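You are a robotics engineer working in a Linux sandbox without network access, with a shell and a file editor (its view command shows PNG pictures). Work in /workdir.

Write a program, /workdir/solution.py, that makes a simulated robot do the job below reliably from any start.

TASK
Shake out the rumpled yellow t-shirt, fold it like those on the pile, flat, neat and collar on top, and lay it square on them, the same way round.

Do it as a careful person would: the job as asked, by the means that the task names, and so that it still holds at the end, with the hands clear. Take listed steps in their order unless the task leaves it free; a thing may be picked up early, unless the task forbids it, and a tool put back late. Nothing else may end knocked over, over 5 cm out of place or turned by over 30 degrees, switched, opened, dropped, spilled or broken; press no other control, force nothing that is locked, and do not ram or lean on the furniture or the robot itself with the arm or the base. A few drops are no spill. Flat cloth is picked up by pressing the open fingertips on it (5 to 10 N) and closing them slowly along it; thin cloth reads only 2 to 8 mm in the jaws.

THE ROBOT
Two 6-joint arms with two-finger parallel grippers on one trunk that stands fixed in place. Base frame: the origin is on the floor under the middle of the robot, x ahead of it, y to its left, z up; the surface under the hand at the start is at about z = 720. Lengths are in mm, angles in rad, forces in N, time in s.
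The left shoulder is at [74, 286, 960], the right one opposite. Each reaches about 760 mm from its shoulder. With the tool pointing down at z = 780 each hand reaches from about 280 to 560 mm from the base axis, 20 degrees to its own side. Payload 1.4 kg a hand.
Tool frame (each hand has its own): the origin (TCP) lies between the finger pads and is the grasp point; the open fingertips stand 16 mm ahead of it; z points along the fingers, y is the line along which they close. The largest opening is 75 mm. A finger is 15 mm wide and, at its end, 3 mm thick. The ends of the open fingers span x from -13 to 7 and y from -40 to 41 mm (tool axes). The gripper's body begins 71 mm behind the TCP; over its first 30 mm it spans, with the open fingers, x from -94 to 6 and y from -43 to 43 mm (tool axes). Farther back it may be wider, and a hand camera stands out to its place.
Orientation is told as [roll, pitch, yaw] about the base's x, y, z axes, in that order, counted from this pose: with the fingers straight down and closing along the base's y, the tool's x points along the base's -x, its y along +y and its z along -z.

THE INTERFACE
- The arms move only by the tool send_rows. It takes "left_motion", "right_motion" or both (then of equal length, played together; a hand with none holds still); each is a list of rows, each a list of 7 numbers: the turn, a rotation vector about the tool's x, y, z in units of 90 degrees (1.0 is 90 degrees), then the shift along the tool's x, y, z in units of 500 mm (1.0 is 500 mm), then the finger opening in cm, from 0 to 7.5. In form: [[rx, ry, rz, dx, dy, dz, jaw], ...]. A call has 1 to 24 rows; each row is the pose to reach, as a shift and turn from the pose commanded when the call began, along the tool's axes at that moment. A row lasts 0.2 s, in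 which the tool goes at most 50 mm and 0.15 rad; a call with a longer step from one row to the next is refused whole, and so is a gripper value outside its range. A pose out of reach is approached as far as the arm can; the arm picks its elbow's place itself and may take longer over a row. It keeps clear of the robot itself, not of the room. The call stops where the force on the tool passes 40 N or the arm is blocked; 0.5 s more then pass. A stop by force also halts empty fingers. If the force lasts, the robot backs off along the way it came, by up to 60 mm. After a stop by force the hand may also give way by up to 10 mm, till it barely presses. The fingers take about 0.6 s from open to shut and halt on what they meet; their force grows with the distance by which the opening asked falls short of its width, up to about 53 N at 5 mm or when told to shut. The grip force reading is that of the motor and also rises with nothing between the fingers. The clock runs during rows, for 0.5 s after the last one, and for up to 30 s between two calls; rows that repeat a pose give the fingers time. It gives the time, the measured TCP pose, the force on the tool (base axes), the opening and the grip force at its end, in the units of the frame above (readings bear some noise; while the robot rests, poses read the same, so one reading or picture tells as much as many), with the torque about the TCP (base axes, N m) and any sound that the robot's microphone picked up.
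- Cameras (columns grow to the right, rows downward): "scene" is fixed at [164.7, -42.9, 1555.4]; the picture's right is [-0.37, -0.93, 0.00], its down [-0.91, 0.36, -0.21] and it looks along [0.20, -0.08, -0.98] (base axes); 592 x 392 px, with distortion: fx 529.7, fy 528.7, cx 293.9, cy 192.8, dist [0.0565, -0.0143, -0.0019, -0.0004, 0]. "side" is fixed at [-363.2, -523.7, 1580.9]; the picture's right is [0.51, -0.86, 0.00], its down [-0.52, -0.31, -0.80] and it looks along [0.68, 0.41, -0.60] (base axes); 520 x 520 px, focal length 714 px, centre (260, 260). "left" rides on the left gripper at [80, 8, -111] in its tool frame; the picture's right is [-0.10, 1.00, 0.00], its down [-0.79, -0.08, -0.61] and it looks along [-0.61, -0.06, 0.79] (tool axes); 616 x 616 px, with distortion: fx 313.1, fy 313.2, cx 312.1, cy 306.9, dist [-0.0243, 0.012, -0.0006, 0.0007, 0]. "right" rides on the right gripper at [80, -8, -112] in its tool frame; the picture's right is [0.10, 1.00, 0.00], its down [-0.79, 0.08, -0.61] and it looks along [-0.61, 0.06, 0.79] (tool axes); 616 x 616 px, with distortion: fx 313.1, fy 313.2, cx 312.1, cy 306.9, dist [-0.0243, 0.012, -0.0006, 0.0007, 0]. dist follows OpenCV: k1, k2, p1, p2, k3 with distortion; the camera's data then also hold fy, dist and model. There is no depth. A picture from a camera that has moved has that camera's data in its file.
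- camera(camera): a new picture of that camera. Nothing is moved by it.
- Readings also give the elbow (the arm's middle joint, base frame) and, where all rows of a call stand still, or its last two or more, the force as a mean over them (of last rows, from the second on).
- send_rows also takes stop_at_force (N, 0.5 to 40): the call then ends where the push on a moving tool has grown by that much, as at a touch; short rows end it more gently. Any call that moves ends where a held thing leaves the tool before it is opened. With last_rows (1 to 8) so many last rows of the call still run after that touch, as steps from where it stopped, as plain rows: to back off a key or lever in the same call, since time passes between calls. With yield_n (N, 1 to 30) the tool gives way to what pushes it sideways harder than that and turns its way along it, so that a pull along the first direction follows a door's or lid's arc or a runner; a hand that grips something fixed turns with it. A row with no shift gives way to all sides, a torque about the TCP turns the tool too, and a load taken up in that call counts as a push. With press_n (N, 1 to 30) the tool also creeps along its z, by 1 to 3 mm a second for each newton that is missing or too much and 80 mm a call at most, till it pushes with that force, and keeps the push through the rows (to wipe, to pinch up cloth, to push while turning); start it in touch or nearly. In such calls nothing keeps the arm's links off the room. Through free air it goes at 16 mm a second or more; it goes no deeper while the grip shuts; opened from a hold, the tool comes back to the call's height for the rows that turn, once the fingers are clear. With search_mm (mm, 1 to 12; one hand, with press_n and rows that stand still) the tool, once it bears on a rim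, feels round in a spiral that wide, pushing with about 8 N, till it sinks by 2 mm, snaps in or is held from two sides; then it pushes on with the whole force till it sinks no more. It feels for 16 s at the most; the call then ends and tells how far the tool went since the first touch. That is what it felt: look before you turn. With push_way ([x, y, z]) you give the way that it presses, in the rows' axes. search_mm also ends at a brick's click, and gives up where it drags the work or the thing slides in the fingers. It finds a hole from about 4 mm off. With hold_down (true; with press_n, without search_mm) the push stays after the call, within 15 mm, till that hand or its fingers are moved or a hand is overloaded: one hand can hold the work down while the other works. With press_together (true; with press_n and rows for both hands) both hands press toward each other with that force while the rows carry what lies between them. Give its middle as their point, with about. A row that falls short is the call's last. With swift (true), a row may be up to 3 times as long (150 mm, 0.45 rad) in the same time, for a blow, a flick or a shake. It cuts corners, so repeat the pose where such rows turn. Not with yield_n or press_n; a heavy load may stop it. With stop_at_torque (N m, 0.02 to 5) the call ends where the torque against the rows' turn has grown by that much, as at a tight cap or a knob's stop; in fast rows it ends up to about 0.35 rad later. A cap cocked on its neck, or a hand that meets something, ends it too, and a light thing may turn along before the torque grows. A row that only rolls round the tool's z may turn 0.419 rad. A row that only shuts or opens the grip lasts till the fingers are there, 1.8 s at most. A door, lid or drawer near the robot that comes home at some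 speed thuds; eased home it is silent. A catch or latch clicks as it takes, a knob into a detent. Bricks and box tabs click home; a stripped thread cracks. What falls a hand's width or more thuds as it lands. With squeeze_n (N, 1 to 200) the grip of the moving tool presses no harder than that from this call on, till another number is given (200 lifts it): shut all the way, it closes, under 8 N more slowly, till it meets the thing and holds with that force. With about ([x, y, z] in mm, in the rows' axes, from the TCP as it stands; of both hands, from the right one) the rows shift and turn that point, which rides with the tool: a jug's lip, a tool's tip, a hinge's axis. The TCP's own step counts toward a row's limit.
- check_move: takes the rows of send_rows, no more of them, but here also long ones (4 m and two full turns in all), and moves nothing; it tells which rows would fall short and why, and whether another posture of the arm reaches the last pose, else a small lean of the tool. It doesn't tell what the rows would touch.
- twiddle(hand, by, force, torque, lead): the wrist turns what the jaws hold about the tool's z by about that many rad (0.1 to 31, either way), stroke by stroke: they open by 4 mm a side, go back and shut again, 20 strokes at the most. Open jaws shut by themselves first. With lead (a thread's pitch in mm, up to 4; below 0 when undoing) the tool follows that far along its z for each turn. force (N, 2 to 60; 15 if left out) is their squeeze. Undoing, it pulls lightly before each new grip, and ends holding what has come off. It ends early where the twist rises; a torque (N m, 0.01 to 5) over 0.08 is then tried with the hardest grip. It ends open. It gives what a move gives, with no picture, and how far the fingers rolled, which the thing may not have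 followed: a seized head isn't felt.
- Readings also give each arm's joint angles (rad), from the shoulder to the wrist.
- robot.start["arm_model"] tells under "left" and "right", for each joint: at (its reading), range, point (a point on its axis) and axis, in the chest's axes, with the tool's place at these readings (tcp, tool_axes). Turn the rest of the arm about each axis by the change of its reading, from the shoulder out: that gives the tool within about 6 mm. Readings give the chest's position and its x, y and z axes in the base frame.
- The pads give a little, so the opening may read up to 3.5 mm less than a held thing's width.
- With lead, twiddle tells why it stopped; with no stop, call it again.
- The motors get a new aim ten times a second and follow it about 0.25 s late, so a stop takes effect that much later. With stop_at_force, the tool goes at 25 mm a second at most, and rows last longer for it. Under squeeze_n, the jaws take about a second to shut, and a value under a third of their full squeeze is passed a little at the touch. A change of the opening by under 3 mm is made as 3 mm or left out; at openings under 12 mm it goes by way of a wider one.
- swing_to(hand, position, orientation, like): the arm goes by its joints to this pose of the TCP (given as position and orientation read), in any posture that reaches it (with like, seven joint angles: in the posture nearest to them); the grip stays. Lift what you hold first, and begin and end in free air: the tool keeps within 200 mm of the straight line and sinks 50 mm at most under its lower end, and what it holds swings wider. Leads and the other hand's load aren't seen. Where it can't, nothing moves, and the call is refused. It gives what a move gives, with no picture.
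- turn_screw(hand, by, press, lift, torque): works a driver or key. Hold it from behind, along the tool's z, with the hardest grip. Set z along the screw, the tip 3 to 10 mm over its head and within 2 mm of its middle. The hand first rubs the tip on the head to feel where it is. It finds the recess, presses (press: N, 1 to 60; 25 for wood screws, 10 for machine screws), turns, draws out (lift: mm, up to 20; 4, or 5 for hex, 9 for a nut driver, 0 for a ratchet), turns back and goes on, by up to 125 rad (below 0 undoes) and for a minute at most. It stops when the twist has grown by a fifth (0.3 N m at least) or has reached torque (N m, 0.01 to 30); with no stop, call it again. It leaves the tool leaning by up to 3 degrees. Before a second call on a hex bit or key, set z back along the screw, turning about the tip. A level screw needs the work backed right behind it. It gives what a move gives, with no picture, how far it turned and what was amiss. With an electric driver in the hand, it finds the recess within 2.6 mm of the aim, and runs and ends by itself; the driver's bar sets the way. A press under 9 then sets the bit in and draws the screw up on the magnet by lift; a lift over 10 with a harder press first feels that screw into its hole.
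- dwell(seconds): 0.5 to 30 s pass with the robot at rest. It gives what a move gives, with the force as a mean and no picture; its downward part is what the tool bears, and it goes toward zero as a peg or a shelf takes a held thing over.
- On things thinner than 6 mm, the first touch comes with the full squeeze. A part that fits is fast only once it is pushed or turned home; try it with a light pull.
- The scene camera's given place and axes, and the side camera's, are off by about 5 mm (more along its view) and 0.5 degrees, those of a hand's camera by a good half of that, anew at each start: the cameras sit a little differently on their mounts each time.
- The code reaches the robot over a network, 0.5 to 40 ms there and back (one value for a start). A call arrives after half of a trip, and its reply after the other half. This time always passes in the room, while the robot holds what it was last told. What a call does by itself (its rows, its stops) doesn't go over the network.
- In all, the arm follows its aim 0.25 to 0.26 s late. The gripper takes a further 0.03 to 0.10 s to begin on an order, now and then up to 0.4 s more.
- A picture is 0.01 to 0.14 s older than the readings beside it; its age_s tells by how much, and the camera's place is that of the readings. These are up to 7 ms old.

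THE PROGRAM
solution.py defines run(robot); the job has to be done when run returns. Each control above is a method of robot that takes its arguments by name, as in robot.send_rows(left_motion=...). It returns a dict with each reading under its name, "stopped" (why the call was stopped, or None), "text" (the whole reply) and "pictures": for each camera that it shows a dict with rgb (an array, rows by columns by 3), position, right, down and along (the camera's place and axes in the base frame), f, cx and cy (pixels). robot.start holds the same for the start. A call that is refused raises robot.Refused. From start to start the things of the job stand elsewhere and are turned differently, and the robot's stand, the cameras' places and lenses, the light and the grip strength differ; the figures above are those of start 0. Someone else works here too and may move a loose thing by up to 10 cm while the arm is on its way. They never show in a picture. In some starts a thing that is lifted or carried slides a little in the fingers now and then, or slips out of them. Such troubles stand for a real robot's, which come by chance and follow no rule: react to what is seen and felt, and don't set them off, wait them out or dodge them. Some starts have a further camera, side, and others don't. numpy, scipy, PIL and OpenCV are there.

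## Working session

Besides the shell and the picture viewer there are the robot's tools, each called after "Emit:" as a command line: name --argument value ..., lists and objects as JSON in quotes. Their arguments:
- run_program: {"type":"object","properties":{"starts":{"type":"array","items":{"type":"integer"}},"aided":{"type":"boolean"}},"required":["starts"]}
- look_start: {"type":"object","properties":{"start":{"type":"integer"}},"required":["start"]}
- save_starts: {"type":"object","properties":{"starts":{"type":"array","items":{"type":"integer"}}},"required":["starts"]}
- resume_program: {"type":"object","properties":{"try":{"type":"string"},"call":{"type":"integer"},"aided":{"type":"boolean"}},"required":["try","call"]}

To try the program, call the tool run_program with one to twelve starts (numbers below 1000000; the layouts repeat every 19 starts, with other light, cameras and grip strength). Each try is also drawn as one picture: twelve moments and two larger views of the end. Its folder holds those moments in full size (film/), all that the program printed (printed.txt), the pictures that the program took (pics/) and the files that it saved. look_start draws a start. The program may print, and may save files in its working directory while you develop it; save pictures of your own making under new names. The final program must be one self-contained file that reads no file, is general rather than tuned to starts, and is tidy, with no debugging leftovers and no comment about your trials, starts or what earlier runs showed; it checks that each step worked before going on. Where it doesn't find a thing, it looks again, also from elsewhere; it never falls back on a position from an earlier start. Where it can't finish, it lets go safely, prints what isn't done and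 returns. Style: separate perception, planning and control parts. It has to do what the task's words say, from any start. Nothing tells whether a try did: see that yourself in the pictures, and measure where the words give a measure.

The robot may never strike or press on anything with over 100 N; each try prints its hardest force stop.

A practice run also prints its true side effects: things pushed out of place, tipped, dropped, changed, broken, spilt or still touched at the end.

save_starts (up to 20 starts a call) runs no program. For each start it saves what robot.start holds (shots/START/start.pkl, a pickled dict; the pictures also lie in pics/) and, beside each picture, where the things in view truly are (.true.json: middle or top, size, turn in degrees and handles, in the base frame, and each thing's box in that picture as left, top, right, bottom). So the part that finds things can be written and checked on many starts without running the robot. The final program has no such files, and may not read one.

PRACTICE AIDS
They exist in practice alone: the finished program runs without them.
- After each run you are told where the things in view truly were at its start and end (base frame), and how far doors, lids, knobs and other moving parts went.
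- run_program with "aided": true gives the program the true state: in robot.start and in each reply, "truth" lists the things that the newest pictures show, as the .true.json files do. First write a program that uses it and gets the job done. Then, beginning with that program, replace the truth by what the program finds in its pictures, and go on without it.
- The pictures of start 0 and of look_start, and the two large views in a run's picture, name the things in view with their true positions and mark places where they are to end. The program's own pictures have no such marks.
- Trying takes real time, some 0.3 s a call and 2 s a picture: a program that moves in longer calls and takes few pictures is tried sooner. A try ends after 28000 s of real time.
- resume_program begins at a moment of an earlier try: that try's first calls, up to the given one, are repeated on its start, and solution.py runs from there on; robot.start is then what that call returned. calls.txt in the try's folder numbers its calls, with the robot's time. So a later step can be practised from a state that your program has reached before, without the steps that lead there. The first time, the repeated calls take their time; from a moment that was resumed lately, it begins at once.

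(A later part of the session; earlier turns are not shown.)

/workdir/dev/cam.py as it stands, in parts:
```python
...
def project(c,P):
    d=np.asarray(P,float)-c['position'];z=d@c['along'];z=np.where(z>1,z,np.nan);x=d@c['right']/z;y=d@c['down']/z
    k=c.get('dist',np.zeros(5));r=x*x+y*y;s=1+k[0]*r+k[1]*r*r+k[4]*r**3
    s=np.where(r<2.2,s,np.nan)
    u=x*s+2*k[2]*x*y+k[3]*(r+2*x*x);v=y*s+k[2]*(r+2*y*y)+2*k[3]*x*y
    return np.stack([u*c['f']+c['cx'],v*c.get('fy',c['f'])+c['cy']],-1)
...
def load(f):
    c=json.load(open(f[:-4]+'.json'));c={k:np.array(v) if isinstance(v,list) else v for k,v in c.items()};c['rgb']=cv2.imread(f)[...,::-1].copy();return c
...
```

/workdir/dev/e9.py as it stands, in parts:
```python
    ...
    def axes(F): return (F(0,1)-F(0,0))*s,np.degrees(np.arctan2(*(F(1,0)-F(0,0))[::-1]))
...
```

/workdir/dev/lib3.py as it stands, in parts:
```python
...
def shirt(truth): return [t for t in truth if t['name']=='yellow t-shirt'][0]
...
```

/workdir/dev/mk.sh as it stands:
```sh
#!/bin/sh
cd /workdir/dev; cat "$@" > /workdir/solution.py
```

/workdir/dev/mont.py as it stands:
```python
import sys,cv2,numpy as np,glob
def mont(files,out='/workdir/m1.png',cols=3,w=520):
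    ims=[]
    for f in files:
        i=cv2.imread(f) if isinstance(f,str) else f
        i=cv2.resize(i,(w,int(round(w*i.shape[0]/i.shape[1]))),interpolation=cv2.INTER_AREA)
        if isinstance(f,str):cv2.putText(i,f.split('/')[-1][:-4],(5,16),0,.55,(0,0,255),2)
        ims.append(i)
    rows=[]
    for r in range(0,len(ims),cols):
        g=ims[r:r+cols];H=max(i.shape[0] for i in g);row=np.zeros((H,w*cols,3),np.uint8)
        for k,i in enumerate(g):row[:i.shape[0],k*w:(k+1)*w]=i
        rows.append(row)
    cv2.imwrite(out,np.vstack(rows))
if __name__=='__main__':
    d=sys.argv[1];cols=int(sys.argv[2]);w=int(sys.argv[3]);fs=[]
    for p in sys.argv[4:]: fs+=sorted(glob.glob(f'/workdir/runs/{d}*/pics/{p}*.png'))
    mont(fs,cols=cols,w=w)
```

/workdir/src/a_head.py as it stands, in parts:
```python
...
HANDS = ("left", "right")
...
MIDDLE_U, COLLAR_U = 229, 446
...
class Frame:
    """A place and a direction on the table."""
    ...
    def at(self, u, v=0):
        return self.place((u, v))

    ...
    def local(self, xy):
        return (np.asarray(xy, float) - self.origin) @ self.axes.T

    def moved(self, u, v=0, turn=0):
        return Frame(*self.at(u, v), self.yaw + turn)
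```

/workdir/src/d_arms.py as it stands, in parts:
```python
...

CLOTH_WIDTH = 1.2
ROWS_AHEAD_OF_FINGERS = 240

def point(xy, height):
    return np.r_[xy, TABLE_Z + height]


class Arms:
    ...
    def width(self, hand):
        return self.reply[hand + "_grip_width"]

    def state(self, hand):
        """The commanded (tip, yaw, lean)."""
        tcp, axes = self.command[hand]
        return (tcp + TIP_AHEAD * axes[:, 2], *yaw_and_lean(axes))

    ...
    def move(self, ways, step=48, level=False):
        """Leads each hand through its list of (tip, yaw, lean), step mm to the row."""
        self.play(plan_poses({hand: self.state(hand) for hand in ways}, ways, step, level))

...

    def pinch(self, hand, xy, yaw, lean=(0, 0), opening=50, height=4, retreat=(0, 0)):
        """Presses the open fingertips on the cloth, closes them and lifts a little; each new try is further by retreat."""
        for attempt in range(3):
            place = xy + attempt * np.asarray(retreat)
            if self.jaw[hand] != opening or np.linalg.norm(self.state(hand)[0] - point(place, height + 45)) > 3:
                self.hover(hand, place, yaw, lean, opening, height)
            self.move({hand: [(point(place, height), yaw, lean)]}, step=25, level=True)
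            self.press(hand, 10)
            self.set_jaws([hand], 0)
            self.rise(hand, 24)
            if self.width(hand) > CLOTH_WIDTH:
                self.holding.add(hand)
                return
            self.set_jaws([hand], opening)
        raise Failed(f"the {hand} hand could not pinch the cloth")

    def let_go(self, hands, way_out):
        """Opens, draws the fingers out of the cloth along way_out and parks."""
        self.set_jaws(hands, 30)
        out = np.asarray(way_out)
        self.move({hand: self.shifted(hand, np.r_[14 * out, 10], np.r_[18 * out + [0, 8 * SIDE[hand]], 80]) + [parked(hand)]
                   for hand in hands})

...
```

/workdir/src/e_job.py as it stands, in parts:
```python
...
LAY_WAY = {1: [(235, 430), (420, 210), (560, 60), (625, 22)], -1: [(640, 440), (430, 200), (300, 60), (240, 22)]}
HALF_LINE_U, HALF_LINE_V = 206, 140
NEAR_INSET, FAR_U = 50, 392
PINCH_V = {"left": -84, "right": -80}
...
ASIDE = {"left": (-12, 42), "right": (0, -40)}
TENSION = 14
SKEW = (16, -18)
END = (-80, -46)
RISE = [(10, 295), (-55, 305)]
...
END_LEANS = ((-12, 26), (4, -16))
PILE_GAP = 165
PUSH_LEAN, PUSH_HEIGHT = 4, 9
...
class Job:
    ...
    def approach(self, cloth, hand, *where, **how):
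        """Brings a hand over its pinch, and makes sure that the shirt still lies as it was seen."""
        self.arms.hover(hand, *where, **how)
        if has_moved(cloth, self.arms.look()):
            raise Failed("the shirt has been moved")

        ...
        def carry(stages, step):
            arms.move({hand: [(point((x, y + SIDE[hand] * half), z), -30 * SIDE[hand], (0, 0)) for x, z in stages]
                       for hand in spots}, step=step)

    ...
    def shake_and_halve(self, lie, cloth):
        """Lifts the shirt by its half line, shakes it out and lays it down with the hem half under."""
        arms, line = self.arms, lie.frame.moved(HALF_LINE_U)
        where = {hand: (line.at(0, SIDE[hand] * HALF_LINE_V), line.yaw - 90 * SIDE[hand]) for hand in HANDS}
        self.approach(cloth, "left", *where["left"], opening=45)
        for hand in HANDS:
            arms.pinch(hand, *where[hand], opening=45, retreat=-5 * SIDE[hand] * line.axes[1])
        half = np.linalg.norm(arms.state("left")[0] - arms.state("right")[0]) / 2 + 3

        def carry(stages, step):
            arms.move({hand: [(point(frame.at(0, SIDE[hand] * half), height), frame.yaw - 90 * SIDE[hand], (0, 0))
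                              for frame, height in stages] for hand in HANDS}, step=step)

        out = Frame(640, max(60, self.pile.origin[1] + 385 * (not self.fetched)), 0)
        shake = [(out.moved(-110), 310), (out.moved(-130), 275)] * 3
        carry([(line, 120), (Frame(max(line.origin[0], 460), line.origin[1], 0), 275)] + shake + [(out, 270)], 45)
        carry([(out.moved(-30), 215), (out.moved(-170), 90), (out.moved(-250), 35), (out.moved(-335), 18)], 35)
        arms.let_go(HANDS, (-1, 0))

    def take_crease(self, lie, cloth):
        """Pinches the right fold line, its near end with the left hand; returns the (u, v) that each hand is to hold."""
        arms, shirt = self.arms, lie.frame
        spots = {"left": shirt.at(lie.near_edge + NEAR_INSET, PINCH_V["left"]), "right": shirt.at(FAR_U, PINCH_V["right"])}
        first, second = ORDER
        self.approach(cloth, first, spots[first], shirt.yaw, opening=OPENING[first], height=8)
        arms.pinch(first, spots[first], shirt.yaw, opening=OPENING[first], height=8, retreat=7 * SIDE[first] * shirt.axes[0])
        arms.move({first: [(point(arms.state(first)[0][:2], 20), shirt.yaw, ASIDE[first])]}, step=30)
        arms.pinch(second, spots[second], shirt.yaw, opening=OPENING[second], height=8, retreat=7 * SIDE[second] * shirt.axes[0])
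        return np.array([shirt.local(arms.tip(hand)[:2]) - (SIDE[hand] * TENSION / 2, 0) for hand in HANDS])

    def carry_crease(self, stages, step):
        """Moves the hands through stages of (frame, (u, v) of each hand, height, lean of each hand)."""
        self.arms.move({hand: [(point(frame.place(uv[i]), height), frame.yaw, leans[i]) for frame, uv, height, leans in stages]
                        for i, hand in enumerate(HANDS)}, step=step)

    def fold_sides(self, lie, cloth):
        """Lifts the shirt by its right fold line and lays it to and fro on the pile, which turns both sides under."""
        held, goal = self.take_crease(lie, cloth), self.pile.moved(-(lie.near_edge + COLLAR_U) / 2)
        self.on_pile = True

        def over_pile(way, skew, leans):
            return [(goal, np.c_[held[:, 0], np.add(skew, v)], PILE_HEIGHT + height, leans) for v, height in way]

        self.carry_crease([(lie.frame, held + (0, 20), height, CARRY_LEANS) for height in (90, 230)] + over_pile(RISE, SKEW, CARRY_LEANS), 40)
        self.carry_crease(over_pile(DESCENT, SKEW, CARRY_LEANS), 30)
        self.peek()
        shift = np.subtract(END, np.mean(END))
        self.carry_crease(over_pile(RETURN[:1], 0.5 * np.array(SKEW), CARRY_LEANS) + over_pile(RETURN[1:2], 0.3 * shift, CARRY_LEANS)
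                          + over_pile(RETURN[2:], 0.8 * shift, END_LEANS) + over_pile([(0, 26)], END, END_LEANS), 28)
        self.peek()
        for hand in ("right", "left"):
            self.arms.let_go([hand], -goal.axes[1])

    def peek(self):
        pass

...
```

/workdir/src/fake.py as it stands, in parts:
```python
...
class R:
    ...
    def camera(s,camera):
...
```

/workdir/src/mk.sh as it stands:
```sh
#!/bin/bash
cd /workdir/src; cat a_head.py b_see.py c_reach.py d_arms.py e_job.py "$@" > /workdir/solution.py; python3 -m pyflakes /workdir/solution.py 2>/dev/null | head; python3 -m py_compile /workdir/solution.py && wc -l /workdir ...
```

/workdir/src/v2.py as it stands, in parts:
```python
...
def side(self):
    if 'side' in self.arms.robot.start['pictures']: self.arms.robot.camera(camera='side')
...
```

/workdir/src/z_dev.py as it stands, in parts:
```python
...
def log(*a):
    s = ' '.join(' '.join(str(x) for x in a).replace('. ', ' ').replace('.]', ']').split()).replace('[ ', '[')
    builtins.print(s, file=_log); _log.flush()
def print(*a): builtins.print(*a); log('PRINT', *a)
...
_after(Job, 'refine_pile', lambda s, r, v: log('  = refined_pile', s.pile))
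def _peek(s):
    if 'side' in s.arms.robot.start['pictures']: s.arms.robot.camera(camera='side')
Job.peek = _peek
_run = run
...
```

Emit:
run_program --starts '[229,231,241,244,234,238,243,245,230,232,248,260]' --aided true

```text
start 229: the program ran to its end; ended at 118 s after 66 calls; force stops 0; side effects: tee pile was pushed out of place; picture: runs/028_start229/film.png
truly, at the start (base frame, mm): yellow t-shirt middle [421.0, 15.0, 722.0], its own corners (two of the hem, then the upper outer ends) [[183.0, 172.0, 722.0], [197.0, -161.0, 722.0], [546.0, -232.0, 722.0], [525.0, 272.0, 723.0]], the middle of its top edge [624.0, 23.0, 722.0], 100% lying open; folded yellow t-shirt middle [371.0, -388.0, 751.0], turned -89.0 degrees; folded yellow t-shirt middle [369.0, -385.0, 730.0], turned -91.0 degrees; checked tea towel middle [364.0, 460.0, 733.0], its own corners [[203.0, 354.0, 721.0], [487.0, 313.0, 721.0], [517.0, 566.0, 721.0], [240.0, 579.0, 721.0]], 48% lying open
truly, at the end (base frame, mm): yellow t-shirt middle [372.0, -204.0, 778.0], its own corners (two of the hem, then the upper outer ends) [[451.0, -211.0, 763.0], [452.0, -205.0, 773.0], [380.0, -151.0, 794.0], [419.0, -207.0, 762.0]], the middle of its top edge [481.0, -214.0, 768.0], 25% lying open; checked tea towel middle [364.0, 460.0, 733.0], its own corners [[203.0, 354.0, 721.0], [487.0, 313.0, 721.0], [517.0, 566.0, 721.0], [240.0, 579.0, 721.0]], 48% lying open; folded yellow t-shirt middle [388.0, -205.0, 751.0], turned -94.0 degrees; folded yellow t-shirt middle [386.0, -210.0, 730.0], turned -95.0 degrees

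start 231: the program ran to its end; ended at 108 s after 66 calls; force stops 0; side effects: tee pile was pushed out of place; picture: runs/028_start231/film.png
truly, at the start (base frame, mm): yellow t-shirt middle [434.0, 25.0, 722.0], its own corners (two of the hem, then the upper outer ends) [[200.0, 187.0, 722.0], [206.0, -146.0, 722.0], [554.0, -225.0, 723.0], [544.0, 279.0, 723.0]], the middle of its top edge [637.0, 29.0, 722.0], 100% lying open; checked tea towel middle [364.0, 460.0, 733.0], its own corners [[203.0, 354.0, 721.0], [487.0, 313.0, 721.0], [517.0, 566.0, 721.0], [240.0, 579.0, 721.0]], 48% lying open; folded yellow t-shirt middle [371.0, -388.0, 751.0], turned -89.0 degrees; folded yellow t-shirt middle [369.0, -385.0, 730.0], turned -91.0 degrees
truly, at the end (base frame, mm): yellow t-shirt middle [357.0, -209.0, 774.0], its own corners (two of the hem, then the upper outer ends) [[430.0, -176.0, 768.0], [434.0, -232.0, 766.0], [389.0, -159.0, 772.0], [393.0, -228.0, 762.0]], the middle of its top edge [477.0, -196.0, 763.0], 30% lying open; checked tea towel middle [364.0, 460.0, 733.0], its own corners [[203.0, 354.0, 721.0], [487.0, 313.0, 721.0], [517.0, 566.0, 721.0], [240.0, 579.0, 721.0]], 48% lying open; folded yellow t-shirt middle [373.0, -198.0, 751.0], turned -89.0 degrees; folded yellow t-shirt middle [374.0, -198.0, 730.0], turned -89.0 degrees

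start 241: the program ran to its end; ended at 113 s after 66 calls; force stops 0; side effects: tee pile was pushed out of place; picture: runs/028_start241/film.png
truly, at the start (base frame, mm): yellow t-shirt middle [415.0, 63.0, 722.0], its own corners (two of the hem, then the upper outer ends) [[182.0, 227.0, 722.0], [186.0, -106.0, 722.0], [533.0, -188.0, 723.0], [527.0, 317.0, 723.0]], the middle of its top edge [618.0, 65.0, 722.0], 100% lying open; checked tea towel middle [364.0, 510.0, 733.0], its own corners [[203.0, 404.0, 721.0], [487.0, 363.0, 721.0], [517.0, 616.0, 721.0], [240.0, 629.0, 721.0]], 48% lying open; folded yellow t-shirt middle [371.0, -338.0, 751.0], turned -89.0 degrees; folded yellow t-shirt middle [369.0, -335.0, 730.0], turned -91.0 degrees
truly, at the end (base frame, mm): yellow t-shirt middle [364.0, -209.0, 779.0], its own corners (two of the hem, then the upper outer ends) [[446.0, -176.0, 763.0], [435.0, -207.0, 766.0], [381.0, -160.0, 790.0], [391.0, -211.0, 762.0]], the middle of its top edge [466.0, -197.0, 764.0], 24% lying open; checked tea towel middle [364.0, 510.0, 733.0], its own corners [[203.0, 404.0, 721.0], [487.0, 363.0, 721.0], [517.0, 616.0, 721.0], [240.0, 629.0, 721.0]], 48% lying open; folded yellow t-shirt middle [387.0, -202.0, 751.0], turned -96.0 degrees; folded yellow t-shirt middle [383.0, -207.0, 730.0], turned -96.0 degrees

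start 244: the program ran to its end; ended at 105 s after 66 calls; force stops 0; side effects: tee pile was pushed out of place; picture: runs/028_start244/film.png
truly, at the start (base frame, mm): yellow t-shirt middle [546.0, 68.0, 722.0], its own corners (two of the hem, then the upper outer ends) [[301.0, 214.0, 722.0], [330.0, -118.0, 722.0], [682.0, -173.0, 723.0], [639.0, 330.0, 723.0]], the middle of its top edge [748.0, 86.0, 722.0], 100% lying open; folded yellow t-shirt middle [471.0, -338.0, 751.0], turned -89.0 degrees; folded yellow t-shirt middle [469.0, -335.0, 730.0], turned -91.0 degrees; checked tea towel middle [464.0, 510.0, 733.0], its own corners [[303.0, 404.0, 721.0], [587.0, 363.0, 721.0], [617.0, 616.0, 721.0], [340.0, 629.0, 721.0]], 48% lying open
truly, at the end (base frame, mm): yellow t-shirt middle [402.0, -198.0, 775.0], its own corners (two of the hem, then the upper outer ends) [[490.0, -192.0, 765.0], [471.0, -200.0, 772.0], [426.0, -140.0, 771.0], [431.0, -219.0, 763.0]], the middle of its top edge [520.0, -213.0, 767.0], 27% lying open; checked tea towel middle [464.0, 510.0, 733.0], its own corners [[303.0, 404.0, 721.0], [587.0, 363.0, 721.0], [617.0, 616.0, 721.0], [340.0, 629.0, 721.0]], 48% lying open; folded yellow t-shirt middle [419.0, -195.0, 751.0], turned -100.0 degrees; folded yellow t-shirt middle [421.0, -203.0, 730.0], turned -102.0 degrees

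start 234: the program ran to its end; ended at 102 s after 65 calls; force stops 0; side effects: tee pile was pushed out of place; picture: runs/028_start234/film.png
truly, at the start (base frame, mm): yellow t-shirt middle [396.0, 24.0, 722.0], its own corners (two of the hem, then the upper outer ends) [[161.0, 185.0, 722.0], [169.0, -148.0, 722.0], [517.0, -225.0, 723.0], [505.0, 279.0, 723.0]], the middle of its top edge [599.0, 29.0, 722.0], 100% lying open; folded yellow t-shirt middle [371.0, -388.0, 751.0], turned -89.0 degrees; folded yellow t-shirt middle [369.0, -385.0, 730.0], turned -91.0 degrees; checked tea towel middle [364.0, 460.0, 733.0], its own corners [[203.0, 354.0, 721.0], [487.0, 313.0, 721.0], [517.0, 566.0, 721.0], [240.0, 579.0, 721.0]], 48% lying open
truly, at the end (base frame, mm): yellow t-shirt middle [330.0, -210.0, 770.0], its own corners (two of the hem, then the upper outer ends) [[309.0, -247.0, 763.0], [210.0, -117.0, 722.0], [354.0, -169.0, 772.0], [447.0, -223.0, 763.0]], the middle of its top edge [484.0, -237.0, 763.0], 32% lying open; checked tea towel middle [364.0, 460.0, 733.0], its own corners [[203.0, 354.0, 721.0], [487.0, 313.0, 721.0], [517.0, 566.0, 721.0], [240.0, 579.0, 721.0]], 48% lying open; folded yellow t-shirt middle [391.0, -214.0, 751.0], turned -95.0 degrees; folded yellow t-shirt middle [388.0, -218.0, 730.0], turned -95.0 degrees

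start 238: the program ran to its end; ended at 114 s after 71 calls; force stops 0; side effects: tee pile was pushed out of place; picture: runs/028_start238/film.png
truly, at the start (base frame, mm): yellow t-shirt middle [401.0, 25.0, 722.0], its own corners (two of the hem, then the upper outer ends) [[159.0, 177.0, 722.0], [181.0, -156.0, 722.0], [532.0, -219.0, 723.0], [499.0, 284.0, 723.0]], the middle of its top edge [604.0, 38.0, 722.0], 100% lying open; folded yellow t-shirt middle [371.0, -388.0, 751.0], turned -89.0 degrees; folded yellow t-shirt middle [369.0, -385.0, 730.0], turned -91.0 degrees; checked tea towel middle [364.0, 460.0, 733.0], its own corners [[203.0, 354.0, 721.0], [487.0, 313.0, 721.0], [517.0, 566.0, 721.0], [240.0, 579.0, 721.0]], 48% lying open
truly, at the end (base frame, mm): yellow t-shirt middle [373.0, -186.0, 774.0], its own corners (two of the hem, then the upper outer ends) [[423.0, -143.0, 766.0], [414.0, -149.0, 794.0], [429.0, -160.0, 766.0], [419.0, -208.0, 763.0]], the middle of its top edge [494.0, -213.0, 763.0], 28% lying open; checked tea towel middle [364.0, 460.0, 733.0], its own corners [[203.0, 354.0, 721.0], [487.0, 313.0, 721.0], [517.0, 566.0, 721.0], [240.0, 579.0, 721.0]], 48% lying open; folded yellow t-shirt middle [388.0, -220.0, 751.0], turned -94.0 degrees; folded yellow t-shirt middle [386.0, -224.0, 730.0], turned -94.0 degrees

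start 243: the program ran to its end; ended at 96 s after 64 calls; force stops 0; side effects: tee pile was pushed out of place; picture: runs/028_start243/film.png
truly, at the start (base frame, mm): yellow t-shirt middle [397.0, 70.0, 722.0], its own corners (two of the hem, then the upper outer ends) [[159.0, 228.0, 722.0], [172.0, -105.0, 722.0], [521.0, -177.0, 723.0], [502.0, 327.0, 723.0]], the middle of its top edge [600.0, 78.0, 722.0], 100% lying open; folded yellow t-shirt middle [371.0, -338.0, 751.0], turned -89.0 degrees; folded yellow t-shirt middle [369.0, -335.0, 730.0], turned -91.0 degrees; checked tea towel middle [364.0, 510.0, 733.0], its own corners [[203.0, 404.0, 721.0], [487.0, 364.0, 721.0], [517.0, 617.0, 721.0], [239.0, 629.0, 721.0]], 48% lying open
truly, at the end (base frame, mm): yellow t-shirt middle [354.0, -188.0, 777.0], its own corners (two of the hem, then the upper outer ends) [[421.0, -190.0, 763.0], [445.0, -241.0, 779.0], [426.0, -186.0, 770.0], [342.0, -205.0, 762.0]], the middle of its top edge [451.0, -146.0, 766.0], 27% lying open; checked tea towel middle [364.0, 510.0, 733.0], its own corners [[203.0, 404.0, 721.0], [487.0, 364.0, 721.0], [517.0, 617.0, 721.0], [239.0, 629.0, 721.0]], 48% lying open; folded yellow t-shirt middle [372.0, -194.0, 751.0], turned -89.0 degrees; folded yellow t-shirt middle [370.0, -194.0, 730.0], turned -90.0 degrees

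start 245: the program ran to its end; ended at 94 s after 59 calls; force stops 0; side effects: tee pile was pushed out of place; picture: runs/028_start245/film.png
truly, at the start (base frame, mm): yellow t-shirt middle [460.0, 110.0, 722.0], its own corners (two of the hem, then the upper outer ends) [[221.0, 266.0, 722.0], [236.0, -67.0, 722.0], [586.0, -137.0, 723.0], [563.0, 367.0, 723.0]], the middle of its top edge [663.0, 119.0, 722.0], 100% lying open; folded yellow t-shirt middle [371.0, -288.0, 751.0], turned -89.0 degrees; folded yellow t-shirt middle [369.0, -285.0, 730.0], turned -91.0 degrees; checked tea towel middle [364.0, 560.0, 733.0], its own corners [[203.0, 454.0, 721.0], [487.0, 413.0, 721.0], [517.0, 666.0, 721.0], [240.0, 679.0, 721.0]], 48% lying open
truly, at the end (base frame, mm): yellow t-shirt middle [370.0, -143.0, 781.0], its own corners (two of the hem, then the upper outer ends) [[450.0, -158.0, 772.0], [423.0, -141.0, 787.0], [390.0, -128.0, 783.0], [437.0, -150.0, 762.0]], the middle of its top edge [482.0, -140.0, 763.0], 24% lying open; checked tea towel middle [364.0, 560.0, 733.0], its own corners [[203.0, 454.0, 721.0], [487.0, 413.0, 721.0], [517.0, 666.0, 721.0], [240.0, 679.0, 721.0]], 48% lying open; folded yellow t-shirt middle [375.0, -158.0, 751.0], turned -91.0 degrees; folded yellow t-shirt middle [372.0, -159.0, 730.0], turned -91.0 degrees

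start 230: the program ran to its end; ended at 108 s after 66 calls; force stops 0; side effects: tee pile was pushed out of place; picture: runs/028_start230/film.png
truly, at the start (base frame, mm): yellow t-shirt middle [428.0, -19.0, 722.0], its own corners (two of the hem, then the upper outer ends) [[202.0, 154.0, 722.0], [192.0, -179.0, 722.0], [535.0, -275.0, 722.0], [550.0, 229.0, 723.0]], the middle of its top edge [631.0, -25.0, 722.0], 100% lying open; folded yellow t-shirt middle [371.0, -438.0, 751.0], turned -89.0 degrees; folded yellow t-shirt middle [369.0, -435.0, 730.0], turned -91.0 degrees; checked tea towel middle [364.0, 410.0, 733.0], its own corners [[203.0, 304.0, 721.0], [487.0, 263.0, 721.0], [517.0, 516.0, 721.0], [240.0, 529.0, 721.0]], 48% lying open
truly, at the end (base frame, mm): yellow t-shirt middle [358.0, -196.0, 775.0], its own corners (two of the hem, then the upper outer ends) [[408.0, -196.0, 769.0], [412.0, -166.0, 777.0], [393.0, -148.0, 773.0], [388.0, -226.0, 762.0]], the middle of its top edge [484.0, -213.0, 763.0], 29% lying open; checked tea towel middle [364.0, 410.0, 733.0], its own corners [[203.0, 304.0, 721.0], [487.0, 263.0, 721.0], [517.0, 516.0, 721.0], [240.0, 529.0, 721.0]], 48% lying open; folded yellow t-shirt middle [385.0, -198.0, 751.0], turned -92.0 degrees; folded yellow t-shirt middle [383.0, -200.0, 730.0], turned -92.0 degrees

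start 232: the program ran to its end; ended at 110 s after 68 calls; force stops 0; side effects: tee pile was pushed out of place; picture: runs/028_start232/film.png
truly, at the start (base frame, mm): yellow t-shirt middle [456.0, -31.0, 722.0], its own corners (two of the hem, then the upper outer ends) [[216.0, 123.0, 722.0], [234.0, -209.0, 722.0], [584.0, -277.0, 723.0], [557.0, 227.0, 723.0]], the middle of its top edge [659.0, -20.0, 722.0], 100% lying open; folded yellow t-shirt middle [421.0, -438.0, 751.0], turned -89.0 degrees; folded yellow t-shirt middle [419.0, -435.0, 730.0], turned -91.0 degrees
truly, at the end (base frame, mm): yellow t-shirt middle [410.0, -195.0, 776.0], its own corners (two of the hem, then the upper outer ends) [[487.0, -183.0, 763.0], [491.0, -201.0, 764.0], [427.0, -142.0, 772.0], [446.0, -203.0, 762.0]], the middle of its top edge [521.0, -211.0, 763.0], 25% lying open; checked tea towel middle [414.0, 410.0, 733.0], its own corners [[253.0, 304.0, 721.0], [537.0, 263.0, 721.0], [567.0, 516.0, 721.0], [290.0, 529.0, 721.0]], 48% lying open; folded yellow t-shirt middle [424.0, -201.0, 751.0], turned -92.0 degrees; folded yellow t-shirt middle [421.0, -202.0, 730.0], turned -92.0 degrees

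start 248: the program ran to its end; ended at 102 s after 64 calls; force stops 0; side effects: tee pile was pushed out of place; picture: runs/028_start248/film.png
truly, at the start (base frame, mm): yellow t-shirt middle [421.0, 15.0, 722.0], its own corners (two of the hem, then the upper outer ends) [[183.0, 172.0, 722.0], [197.0, -161.0, 722.0], [546.0, -232.0, 722.0], [525.0, 272.0, 723.0]], the middle of its top edge [624.0, 23.0, 722.0], 100% lying open; checked tea towel middle [364.0, 460.0, 733.0], its own corners [[203.0, 354.0, 721.0], [487.0, 313.0, 721.0], [517.0, 566.0, 721.0], [240.0, 579.0, 721.0]], 48% lying open; folded yellow t-shirt middle [371.0, -388.0, 751.0], turned -89.0 degrees; folded yellow t-shirt middle [369.0, -385.0, 730.0], turned -91.0 degrees
truly, at the end (base frame, mm): yellow t-shirt middle [363.0, -186.0, 773.0], its own corners (two of the hem, then the upper outer ends) [[424.0, -165.0, 770.0], [419.0, -192.0, 776.0], [387.0, -121.0, 771.0], [397.0, -182.0, 762.0]], the middle of its top edge [486.0, -228.0, 763.0], 30% lying open; checked tea towel middle [364.0, 460.0, 733.0], its own corners [[203.0, 354.0, 721.0], [487.0, 313.0, 721.0], [517.0, 566.0, 721.0], [240.0, 579.0, 721.0]], 48% lying open; folded yellow t-shirt middle [387.0, -204.0, 751.0], turned -94.0 degrees; folded yellow t-shirt middle [384.0, -208.0, 730.0], turned -95.0 degrees

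start 260: the program ran to its end; ended at 101 s after 66 calls; force stops 0; side effects: tee pile was pushed out of place; picture: runs/028_start260/film.png
truly, at the start (base frame, mm): yellow t-shirt middle [415.0, 63.0, 722.0], its own corners (two of the hem, then the upper outer ends) [[182.0, 227.0, 722.0], [186.0, -106.0, 722.0], [533.0, -188.0, 723.0], [527.0, 317.0, 723.0]], the middle of its top edge [618.0, 65.0, 722.0], 100% lying open; folded yellow t-shirt middle [371.0, -338.0, 751.0], turned -89.0 degrees; folded yellow t-shirt middle [369.0, -335.0, 730.0], turned -91.0 degrees
truly, at the end (base frame, mm): yellow t-shirt middle [354.0, -204.0, 779.0], its own corners (two of the hem, then the upper outer ends) [[346.0, -231.0, 763.0], [382.0, -160.0, 793.0], [388.0, -180.0, 781.0], [404.0, -202.0, 763.0]], the middle of its top edge [490.0, -243.0, 763.0], 28% lying open; checked tea towel middle [364.0, 510.0, 733.0], its own corners [[203.0, 404.0, 721.0], [487.0, 363.0, 721.0], [517.0, 616.0, 721.0], [240.0, 629.0, 721.0]], 48% lying open; folded yellow t-shirt middle [391.0, -207.0, 751.0], turned -96.0 degrees; folded yellow t-shirt middle [386.0, -212.0, 730.0], turned -96.0 degrees
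```

```bash
cd /workdir/dev; python3 pk.py '028_*' 6 310; cd ../runs; for r in 028_*; do echo $r $(head -1 $r/log.txt | grep -o "'TAG': '[A-Z0-9]*'" | cut -c9-10) $(sed -n '/fold_sides/,$p' $r/log.txt | grep -e press -e rose | awk '{if($3=="press") printf "%s z%s ", $4, $7; else printf "%s/%s ", $(NF-1),$NF}') $(grep -h "fold_sides Lie" $r/log.txt | awk '{print $5,$6,$7}') $(grep -h -c -e leant -e "other arm" $r/log.txt); done
```

```text
028_start229 F1 |r z725] w6.3/24 |l z725] w6.3/26 F(82,52,2.5) e215 m0.006 0
028_start230 F2 |r z727] w3.0/50 |l z726] w6.6/16 F(86,60,0.8) e204 m0.004 0
028_start231 F1 |r z724] w6.2/29 |l z726] w8.7/30 F(78,66,-0.5) e207 m0.006 0
028_start232 F2 |r z724] w6.6/8 |l z725] w5.4/37 F(77,70,-0.2) e211 m0.014 0
028_start234 N1 |l z725] w4.2/7 |r z723] w4.0/17 F(93,75,-3.1) e195 m0.015 0
028_start238 N1 |l z727] w5.4/42 |r z723] w3.8/12 F(96,80,-6.0) e199 m0.009 0
028_start241 F1 |r z726] w5.1/58 |l z725] w6.5/25 F(84,73,-0.8) e211 m0.011 0
028_start243 N1 |l z725] w7.2/18 |r z728] w6.4/31 F(77,68,0.1) e213 m0.012 0
028_start244 F1 |r z725] w6.2/25 |l z726] w5.9/36 F(80,74,-1.1) e205 m0.007 0
028_start245 N1 |l z725] w4.8/9 |r z725] w4.2/58 F(81,106,0.5) e194 m0.011 0
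028_start248 F2 |r z725] w3.4/55 |l z726] w8.5/55 F(76,59,0.9) e202 m0.015 0
028_start260 F2 |r z725] w4.9/5 |l z725] w4.6/58 F(85,64,-0.3) e200 m0.007 0
```

View /workdir/m1.png

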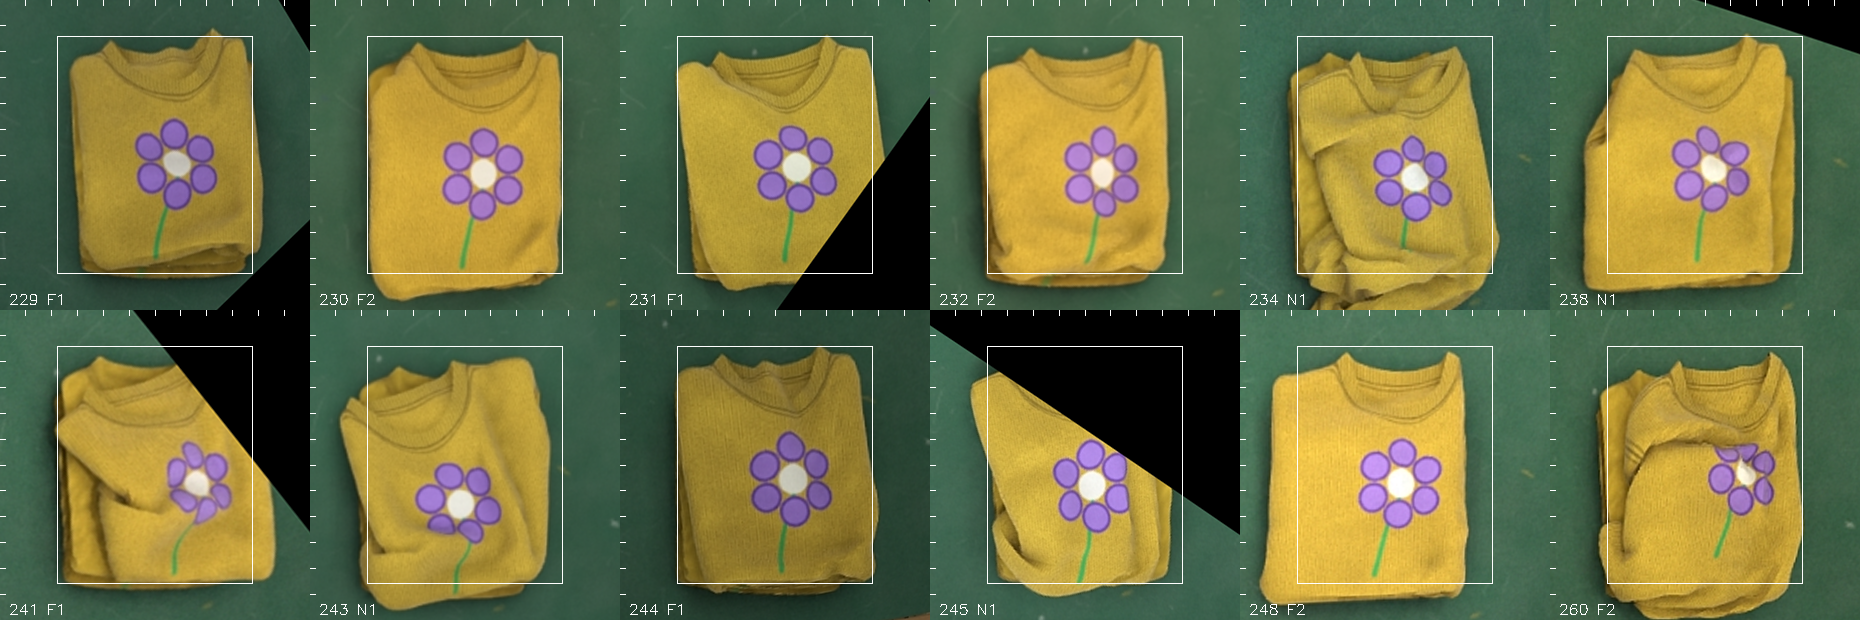

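```bash
cd /workdir/dev; cat > sd.py <<'EOF'
import glob,sys,re
from cam import *
from mont import mont
# sd.py run idx cols w starts... : side pictures cropped round the pile
ims=[];w=int(sys.argv[4])
for s in sys.argv[5:]:
  for idx in sys.argv[2].split(','):
    fs=sorted(glob.glob(f'/workdir/runs/{sys.argv[1]}_start{s}/pics/*side.png'))
    if len(fs)<=int(idx): continue
    c=load(fs[int(idx)]);p=project(c,np.array([390.,-150,840]));r=230*c['f']/((np.array([390.,-150,840])-c['position'])@c['along'])
    k=w/2/r;i=cv2.warpAffine(np.ascontiguousarray(c['rgb'][...,::-1]),np.array([[k,0,w/2-k*p[0]],[0,k,w/2-k*p[1]]]),(w,w),flags=cv2.INTER_CUBIC)
    cv2.putText(i,s,(5,20),0,.7,(0,0,255),2); ims.append(i)
mont(ims,cols=int(sys.argv[3]),w=w)
EOF
python3 sd.py 028 1 6 310 229 230 231 232 234 238 241 243 244 245 248 260; cd ../runs; for s in 241 260 230 229; do sed -n '/fold_sides/,$p' 028_start$s/log.txt | grep -e rose -e " mv " | cut -c1-170; echo; done
```

```text
[47] t=76 rose |r [475 -7 729] y-1 l[-5 0] d[1 6 0] F[1 -0 2] w5.1 58
[54] t=91 rose |l [344 -16 728] y-1 l[-0 -0] d[1 -2 0] F[2 -1 -1] w6.5 25
[55] t=95 mv |l [318 -234 1066] y-4 l[-22 40] d[9 1 -1] F[3 -4 1] w6.5 24 |r [438 -270 1066] y-4 l[-20 -32] d[-11 9 -1] F[-2 1 -0] w5.0 58
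[56] t=98 mv |l [327 -62 923] y-4 l[-4 4] d[5 -6 1] F[-0 1 -2] w6.4 24 |r [454 -96 924] y-4 l[-0 -32] d[-8 4 2] F[-4 -0 -0] w5.0 58
[58] t=100 mv |l [317 -270 789] y-4 l[-14 26] d[11 6 1] F[-0 3 0] w6.4 24 |r [445 -249 792] y-4 l[4 -16] d[-5 4 4] F[0 -0 -0] w5.0 58

[47] t=72 rose |r [499 -14 726] y-0 l[-9 0] d[1 4 0] F[-3 -1 0] w4.9 5
[54] t=84 rose |l [334 -23 729] y-0 l[-0 -0] d[-1 -2 0] F[2 -1 -0] w4.6 58
[55] t=88 mv |l [306 -231 1066] y-5 l[-20 40] d[8 3 -1] F[-1 3 -3] w4.2 58 |r [463 -281 1064] y-5 l[-22 -32] d[-9 3 -3] F[-2 2 -1] w3.4 57
[56] t=90 mv |l [320 -59 921] y-5 l[-4 4] d[6 -5 -1] F[2 -4 0] w4.2 58 |r [482 -104 922] y-5 l[-0 -32] d[-7 1 -0] F[-4 -1 -0] w3.4 58
[58] t=93 mv |l [300 -269 790] y-5 l[-12 26] d[6 5 2] F[-0 5 -0] w4.2 58 |r [467 -274 792] y-5 l[4 -16] d[-6 -1 4] F[-2 -0 0] w3.4 58

[48] t=78 rose |r [499 -11 734] y1 l[-10 -0] d[-1 2 -0] F[-3 -2 1] w3.0 50
[54] t=91 rose |l [340 -21 735] y1 l[-0 -0] d[-1 -1 0] F[-0 -0 -1] w6.6 16
[55] t=95 mv |l [311 -229 1070] y-2 l[-20 40] d[8 4 3] F[2 0 -0] w6.2 15 |r [469 -268 1067] y-2 l[-22 -32] d[-7 3 -0] F[-3 2 -2] w2.9 50
[56] t=97 mv |l [315 -56 923] y-2 l[-4 4] d[6 -4 1] F[-1 2 -1] w6.1 14 |r [477 -90 929] y-2 l[-0 -32] d[-6 3 7] F[1 -0 -1] w2.9 50
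[58] t=100 mv |l [308 -270 794] y-2 l[-12 26] d[5 3 6] F[-1 5 -0] w6.1 14 |r [474 -257 796] y-2 l[4 -16] d[-3 4 8] F[-2 -0 -0] w2.9 50

[47] t=81 rose |r [481 -5 727] y3 l[-6 -0] d[3 5 0] F[1 1 1] w6.3 24
[54] t=96 rose |l [351 -22 727] y3 l[-0 -0] d[1 -2 0] F[2 -0 1] w6.3 26
[55] t=100 mv |l [331 -239 1068] y-3 l[-24 40] d[12 -0 1] F[3 -4 0] w6.3 25 |r [447 -269 1068] y-3 l[-22 -32] d[-10 11 1] F[0 1 2] w4.9 55
[56] t=102 mv |l [336 -68 921] y-3 l[-4 4] d[7 -9 -1] F[-0 2 -1] w6.3 25 |r [458 -99 925] y-3 l[-0 -32] d[-8 1 3] F[-4 0 -1] w4.9 55
[58] t=105 mv |l [325 -273 792] y-3 l[-14 28] d[8 6 4] F[-2 5 0] w6.3 26 |r [452 -251 791] y-3 l[4 -16] d[-6 2 3] F[-0 0 0] w4.5 55
```

View /workdir/m1.png

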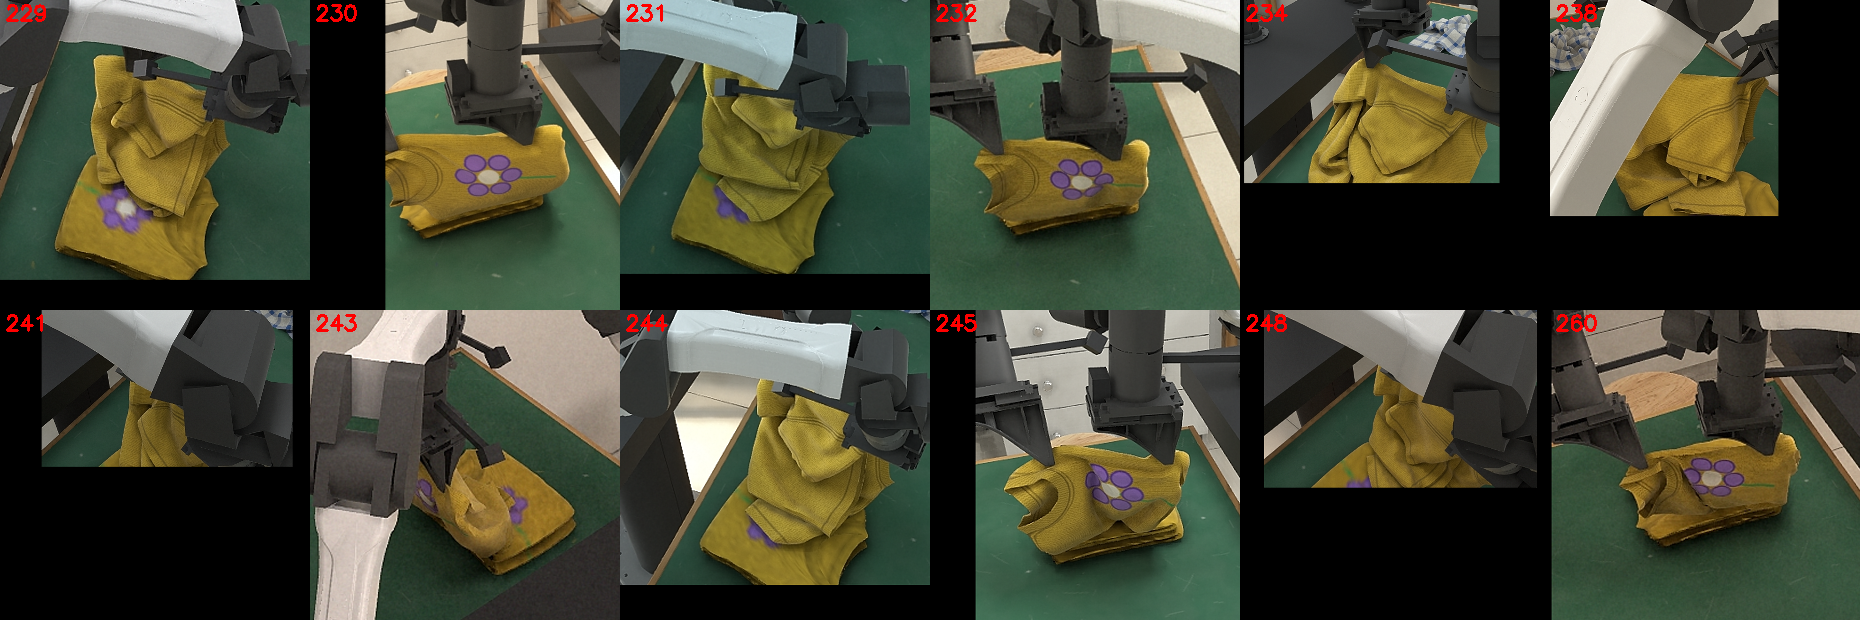

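```bash
cd /workdir/dev; python3 - <<'EOF'
import glob,re,json,numpy as np
for r in sorted(glob.glob('/workdir/runs/02[48]_*')):
    L=open(r+'/log.txt').read().split('\n')
    for i,l in enumerate(L):
        if 'read_lie Lie1' in l and ' scene ' in L[i-1]:
            m=re.search(r'F\((.*?)\) e(\d+)',l);x,y,a=map(float,m[1].split(','));e=int(m[2])
            t=json.loads(re.search(r'see_shirt (\[\S+\])',L[i-1])[1]);a=np.radians(a);R=np.array([[np.cos(a),np.sin(a)],[-np.sin(a),np.cos(a)]])
            loc=lambda p:((np.array(p[:2])-(x,y))@R.T).round().astype(int).tolist()
            print(r[-8:],'e',e,'hem',loc(t[2][0]),loc(t[2][1]),'neck',loc(t[3]),'top',t[1],'2e-hem',2*e-(loc(t[2][0])[0]+loc(t[2][1])[0])/2);break
EOF
```

```text
start185 e 205 hem [385, 144] [371, -147] neck [442, -3] top 751 2e-hem 32.0
start186 e 218 hem [411, 164] [409, -157] neck [418, -15] top 743 2e-hem 26.0
start187 e 207 hem [393, 152] [370, -157] neck [439, -13] top 753 2e-hem 32.5
start188 e 215 hem [413, 164] [383, -157] neck [424, 3] top 751 2e-hem 32.0
start190 e 215 hem [395, 171] [390, -154] neck [424, -3] top 758 2e-hem 37.5
start191 e 199 hem [380, 164] [384, -162] neck [433, -5] top 751 2e-hem 16.0
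start192 e 215 hem [401, 159] [360, -110] neck [433, -1] top 754 2e-hem 49.5
start196 e 195 hem [365, 152] [357, -147] neck [439, -16] top 752 2e-hem 29.0
start200 e 213 hem [426, 135] [375, -145] neck [432, 20] top 750 2e-hem 25.5
start229 e 214 hem [403, 178] [390, -142] neck [426, 4] top 751 2e-hem 31.5
start230 e 204 hem [390, 141] [382, -148] neck [433, -5] top 752 2e-hem 22.0
start231 e 206 hem [375, 147] [384, -140] neck [444, 1] top 751 2e-hem 32.5
start232 e 213 hem [405, 159] [369, -122] neck [436, -5] top 752 2e-hem 39.0
start234 e 196 hem [355, 139] [335, -140] neck [436, -11] top 750 2e-hem 47.0
start238 e 197 hem [395, 140] [374, -132] neck [440, 3] top 750 2e-hem 9.5
start241 e 211 hem [364, 151] [359, -130] neck [430, 8] top 747 2e-hem 60.5
start243 e 217 hem [417, 153] [393, -130] neck [438, -5] top 752 2e-hem 29.0
start244 e 206 hem [399, 155] [373, -162] neck [433, -5] top 753 2e-hem 26.0
start245 e 194 hem [387, 154] [355, -128] neck [444, -2] top 753 2e-hem 17.0
start248 e 203 hem [387, 151] [362, -124] neck [438, -11] top 759 2e-hem 31.5
start260 e 199 hem [378, 163] [371, -134] neck [440, -9] top 752 2e-hem 23.5
```

```bash
cd /workdir/src; python3 - <<'EOF'
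s=open('e_job.py').read()
s=s.replace("HALF_LINE_U, HALF_LINE_V = 206, 140","HALF_LINE_U, HALF_LINE_V = 212, 140\nHALF_WAY = [(0, 225), (0.22, 160), (0.57, 80), (0.78, 35), (1, 18)]")
a=s.index('NEAR_INSET, FAR_U'); b=s.index('PILE_GAP =')
s=s[:a]+'''NEAR_INSET = 48
PINCH_V = (-92, -88)
TENSION = 14
SKEW = (20, -16)
END = (-76, -50)
RISE = [(70, 295), (0, 305)]
DESCENT = [(-20, 250), (50, 185), (125, 160)]
RETURN = [(60, 145), (10, 100), (-32, 55)]
CARRY_LEANS = ((-4, 4), (0, -32))
END_LEANS = ((-12, 26), (4, -16))
'''+s[b:]
a=s.index('        out = Frame(640'); b=s.index('        arms.let_go(HANDS, (-1, 0))')
s=s[:a]+'''        x, y = (self.home or self.pile).origin
        out, length = Frame(640, np.clip(y + 530, 60, 100), 0), np.interp(x, (400, 470), (368, 335))
        shake = [(out.moved(-110), 310), (out.moved(-130), 275)] * 3
        carry([(line, 120), (Frame(max(line.origin[0], 460), line.origin[1], 0), 275)] + shake + [(out, 270)], 45)
        carry([(out.moved(-share * length), height) for share, height in HALF_WAY], 35)
'''+s[b:]
a=s.index('        spots = {"left": shirt.at(lie.near_edge + NEAR'); b=s.index('        return np.array([shirt.local(arms.tip')
s=s[:a]+'''        near, far = shirt.at(lie.near_edge + NEAR_INSET, PINCH_V[0]), shirt.at(np.clip(2 * lie.near_edge - 18, 388, 410), PINCH_V[1])
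        self.approach(cloth, "right", far, shirt.yaw, opening=50, height=8)
        arms.pinch("right", far, shirt.yaw, opening=50, height=8, retreat=-7 * shirt.axes[0])
        arms.move({"right": [(point(arms.state("right")[0][:2], 20), shirt.yaw, (0, -40))]}, step=30)
        arms.pinch("left", near, shirt.yaw, opening=52, height=8, retreat=7 * shirt.axes[0], layers=2)
'''+s[b:]
s=s.replace('''        self.carry_crease([(lie.frame, held + (0, 20), height, CARRY_LEANS) for height in (90, 230)] + over_pile(RISE, SKEW, CARRY_LEANS), 40)
        self.carry_crease(over_pile(DESCENT, SKEW, CARRY_LEANS), 30)
        self.peek()
        shift = np.subtract(END, np.mean(END))
''','''        limit = -255 - self.pile.origin[1]
        self.carry_crease([(lie.frame, held + (0, 20), height, CARRY_LEANS) for height in LIFT]
                          + over_pile(np.add(RISE, (limit, 0)), SKEW, CARRY_LEANS), 40)
        self.peek()
        self.carry_crease(over_pile(DESCENT, SKEW, CARRY_LEANS), 30)
        self.peek()
        end = np.add(END, (0, -14 * (self.arms.layers("right") < 2)))
        shift = end - end.mean()
''').replace("over_pile([(0, 26)], END, END_LEANS), 28)\n        self.peek()","over_pile([(0, 26)], end, END_LEANS), 28)")
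s=s.replace("self.pile.moved(-(lie.near_edge + COLLAR_U) / 2)","self.pile.moved(5 - (lie.near_edge + COLLAR_U) / 2)")
s=s.replace("TENSION = 14\n","TENSION = 14\nLIFT = (90, 230)\n")
open('e_job.py','w').write(s)
s=open('d_arms.py').read()
s=s.replace('''    def state(self, hand):''','''    def layers(self, hand):
        """How many layers of the shirt the shut fingers hold; the pads give under the grip's force."""
        thickness = self.width(hand) + self.reply[hand + "_finger_force"] / 30
        return 0 if self.width(hand) < CLOTH_WIDTH else 1 + (thickness > TWO_LAYERS)

    def state(self, hand):''')
s=s.replace("CLOTH_WIDTH = 1.2\n","CLOTH_WIDTH, TWO_LAYERS = 1.2, 5.7\n")
s=s.replace("height=4, retreat=(0, 0)):","height=4, retreat=(0, 0), layers=1):").replace("if self.width(hand) > CLOTH_WIDTH:","if self.layers(hand) >= layers:")
open('d_arms.py','w').write(s)
s=open('z_dev.py').read()
s=s.replace("def _peek(s):\n","def _peek(s):\n    s.arms.robot.camera(camera='scene')\n")
open('z_dev.py','w').write(s)
EOF
cat > v1.py <<'EOF'

def setup(robot):
    import os
    s = int(os.getcwd().split('_start')[-1])
    globals().update(VARS.get(s, {})); log('V', s, VARS.get(s))
Job.return_pile = lambda s: None
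A = dict(TAG='A', DESCENT=[(-35, 245), (45, 182), (125, 160)])
B = dict(TAG='B', LIFT=(90, 190), RISE=[(90, 225), (-5, 255)], DESCENT=[(-25, 192), (40, 168), (125, 160)])
VARS = {**{s: A for s in (249, 250, 253, 257, 262, 263)}, **{s: B for s in (251, 252, 254, 267, 279, 264)}, 1: globals()[__import__('os').environ.get('V', 'A')]}
EOF
sed -i 's/or 3.5;/or 6.5;s.st[h+"_finger_force"]=20;/' fake.py
./mk.sh z_dev.py v1.py; for v in A B; do V=$v python3 fake.py "((190,-10,-2),(371,-388,0))" 2>&1 | tail -4; done
```

```text
980 /workdir/solution.py
F(371,-188,0.0) 85.90000000000002
F(371,-188,0.0) 85.50000000000001
```

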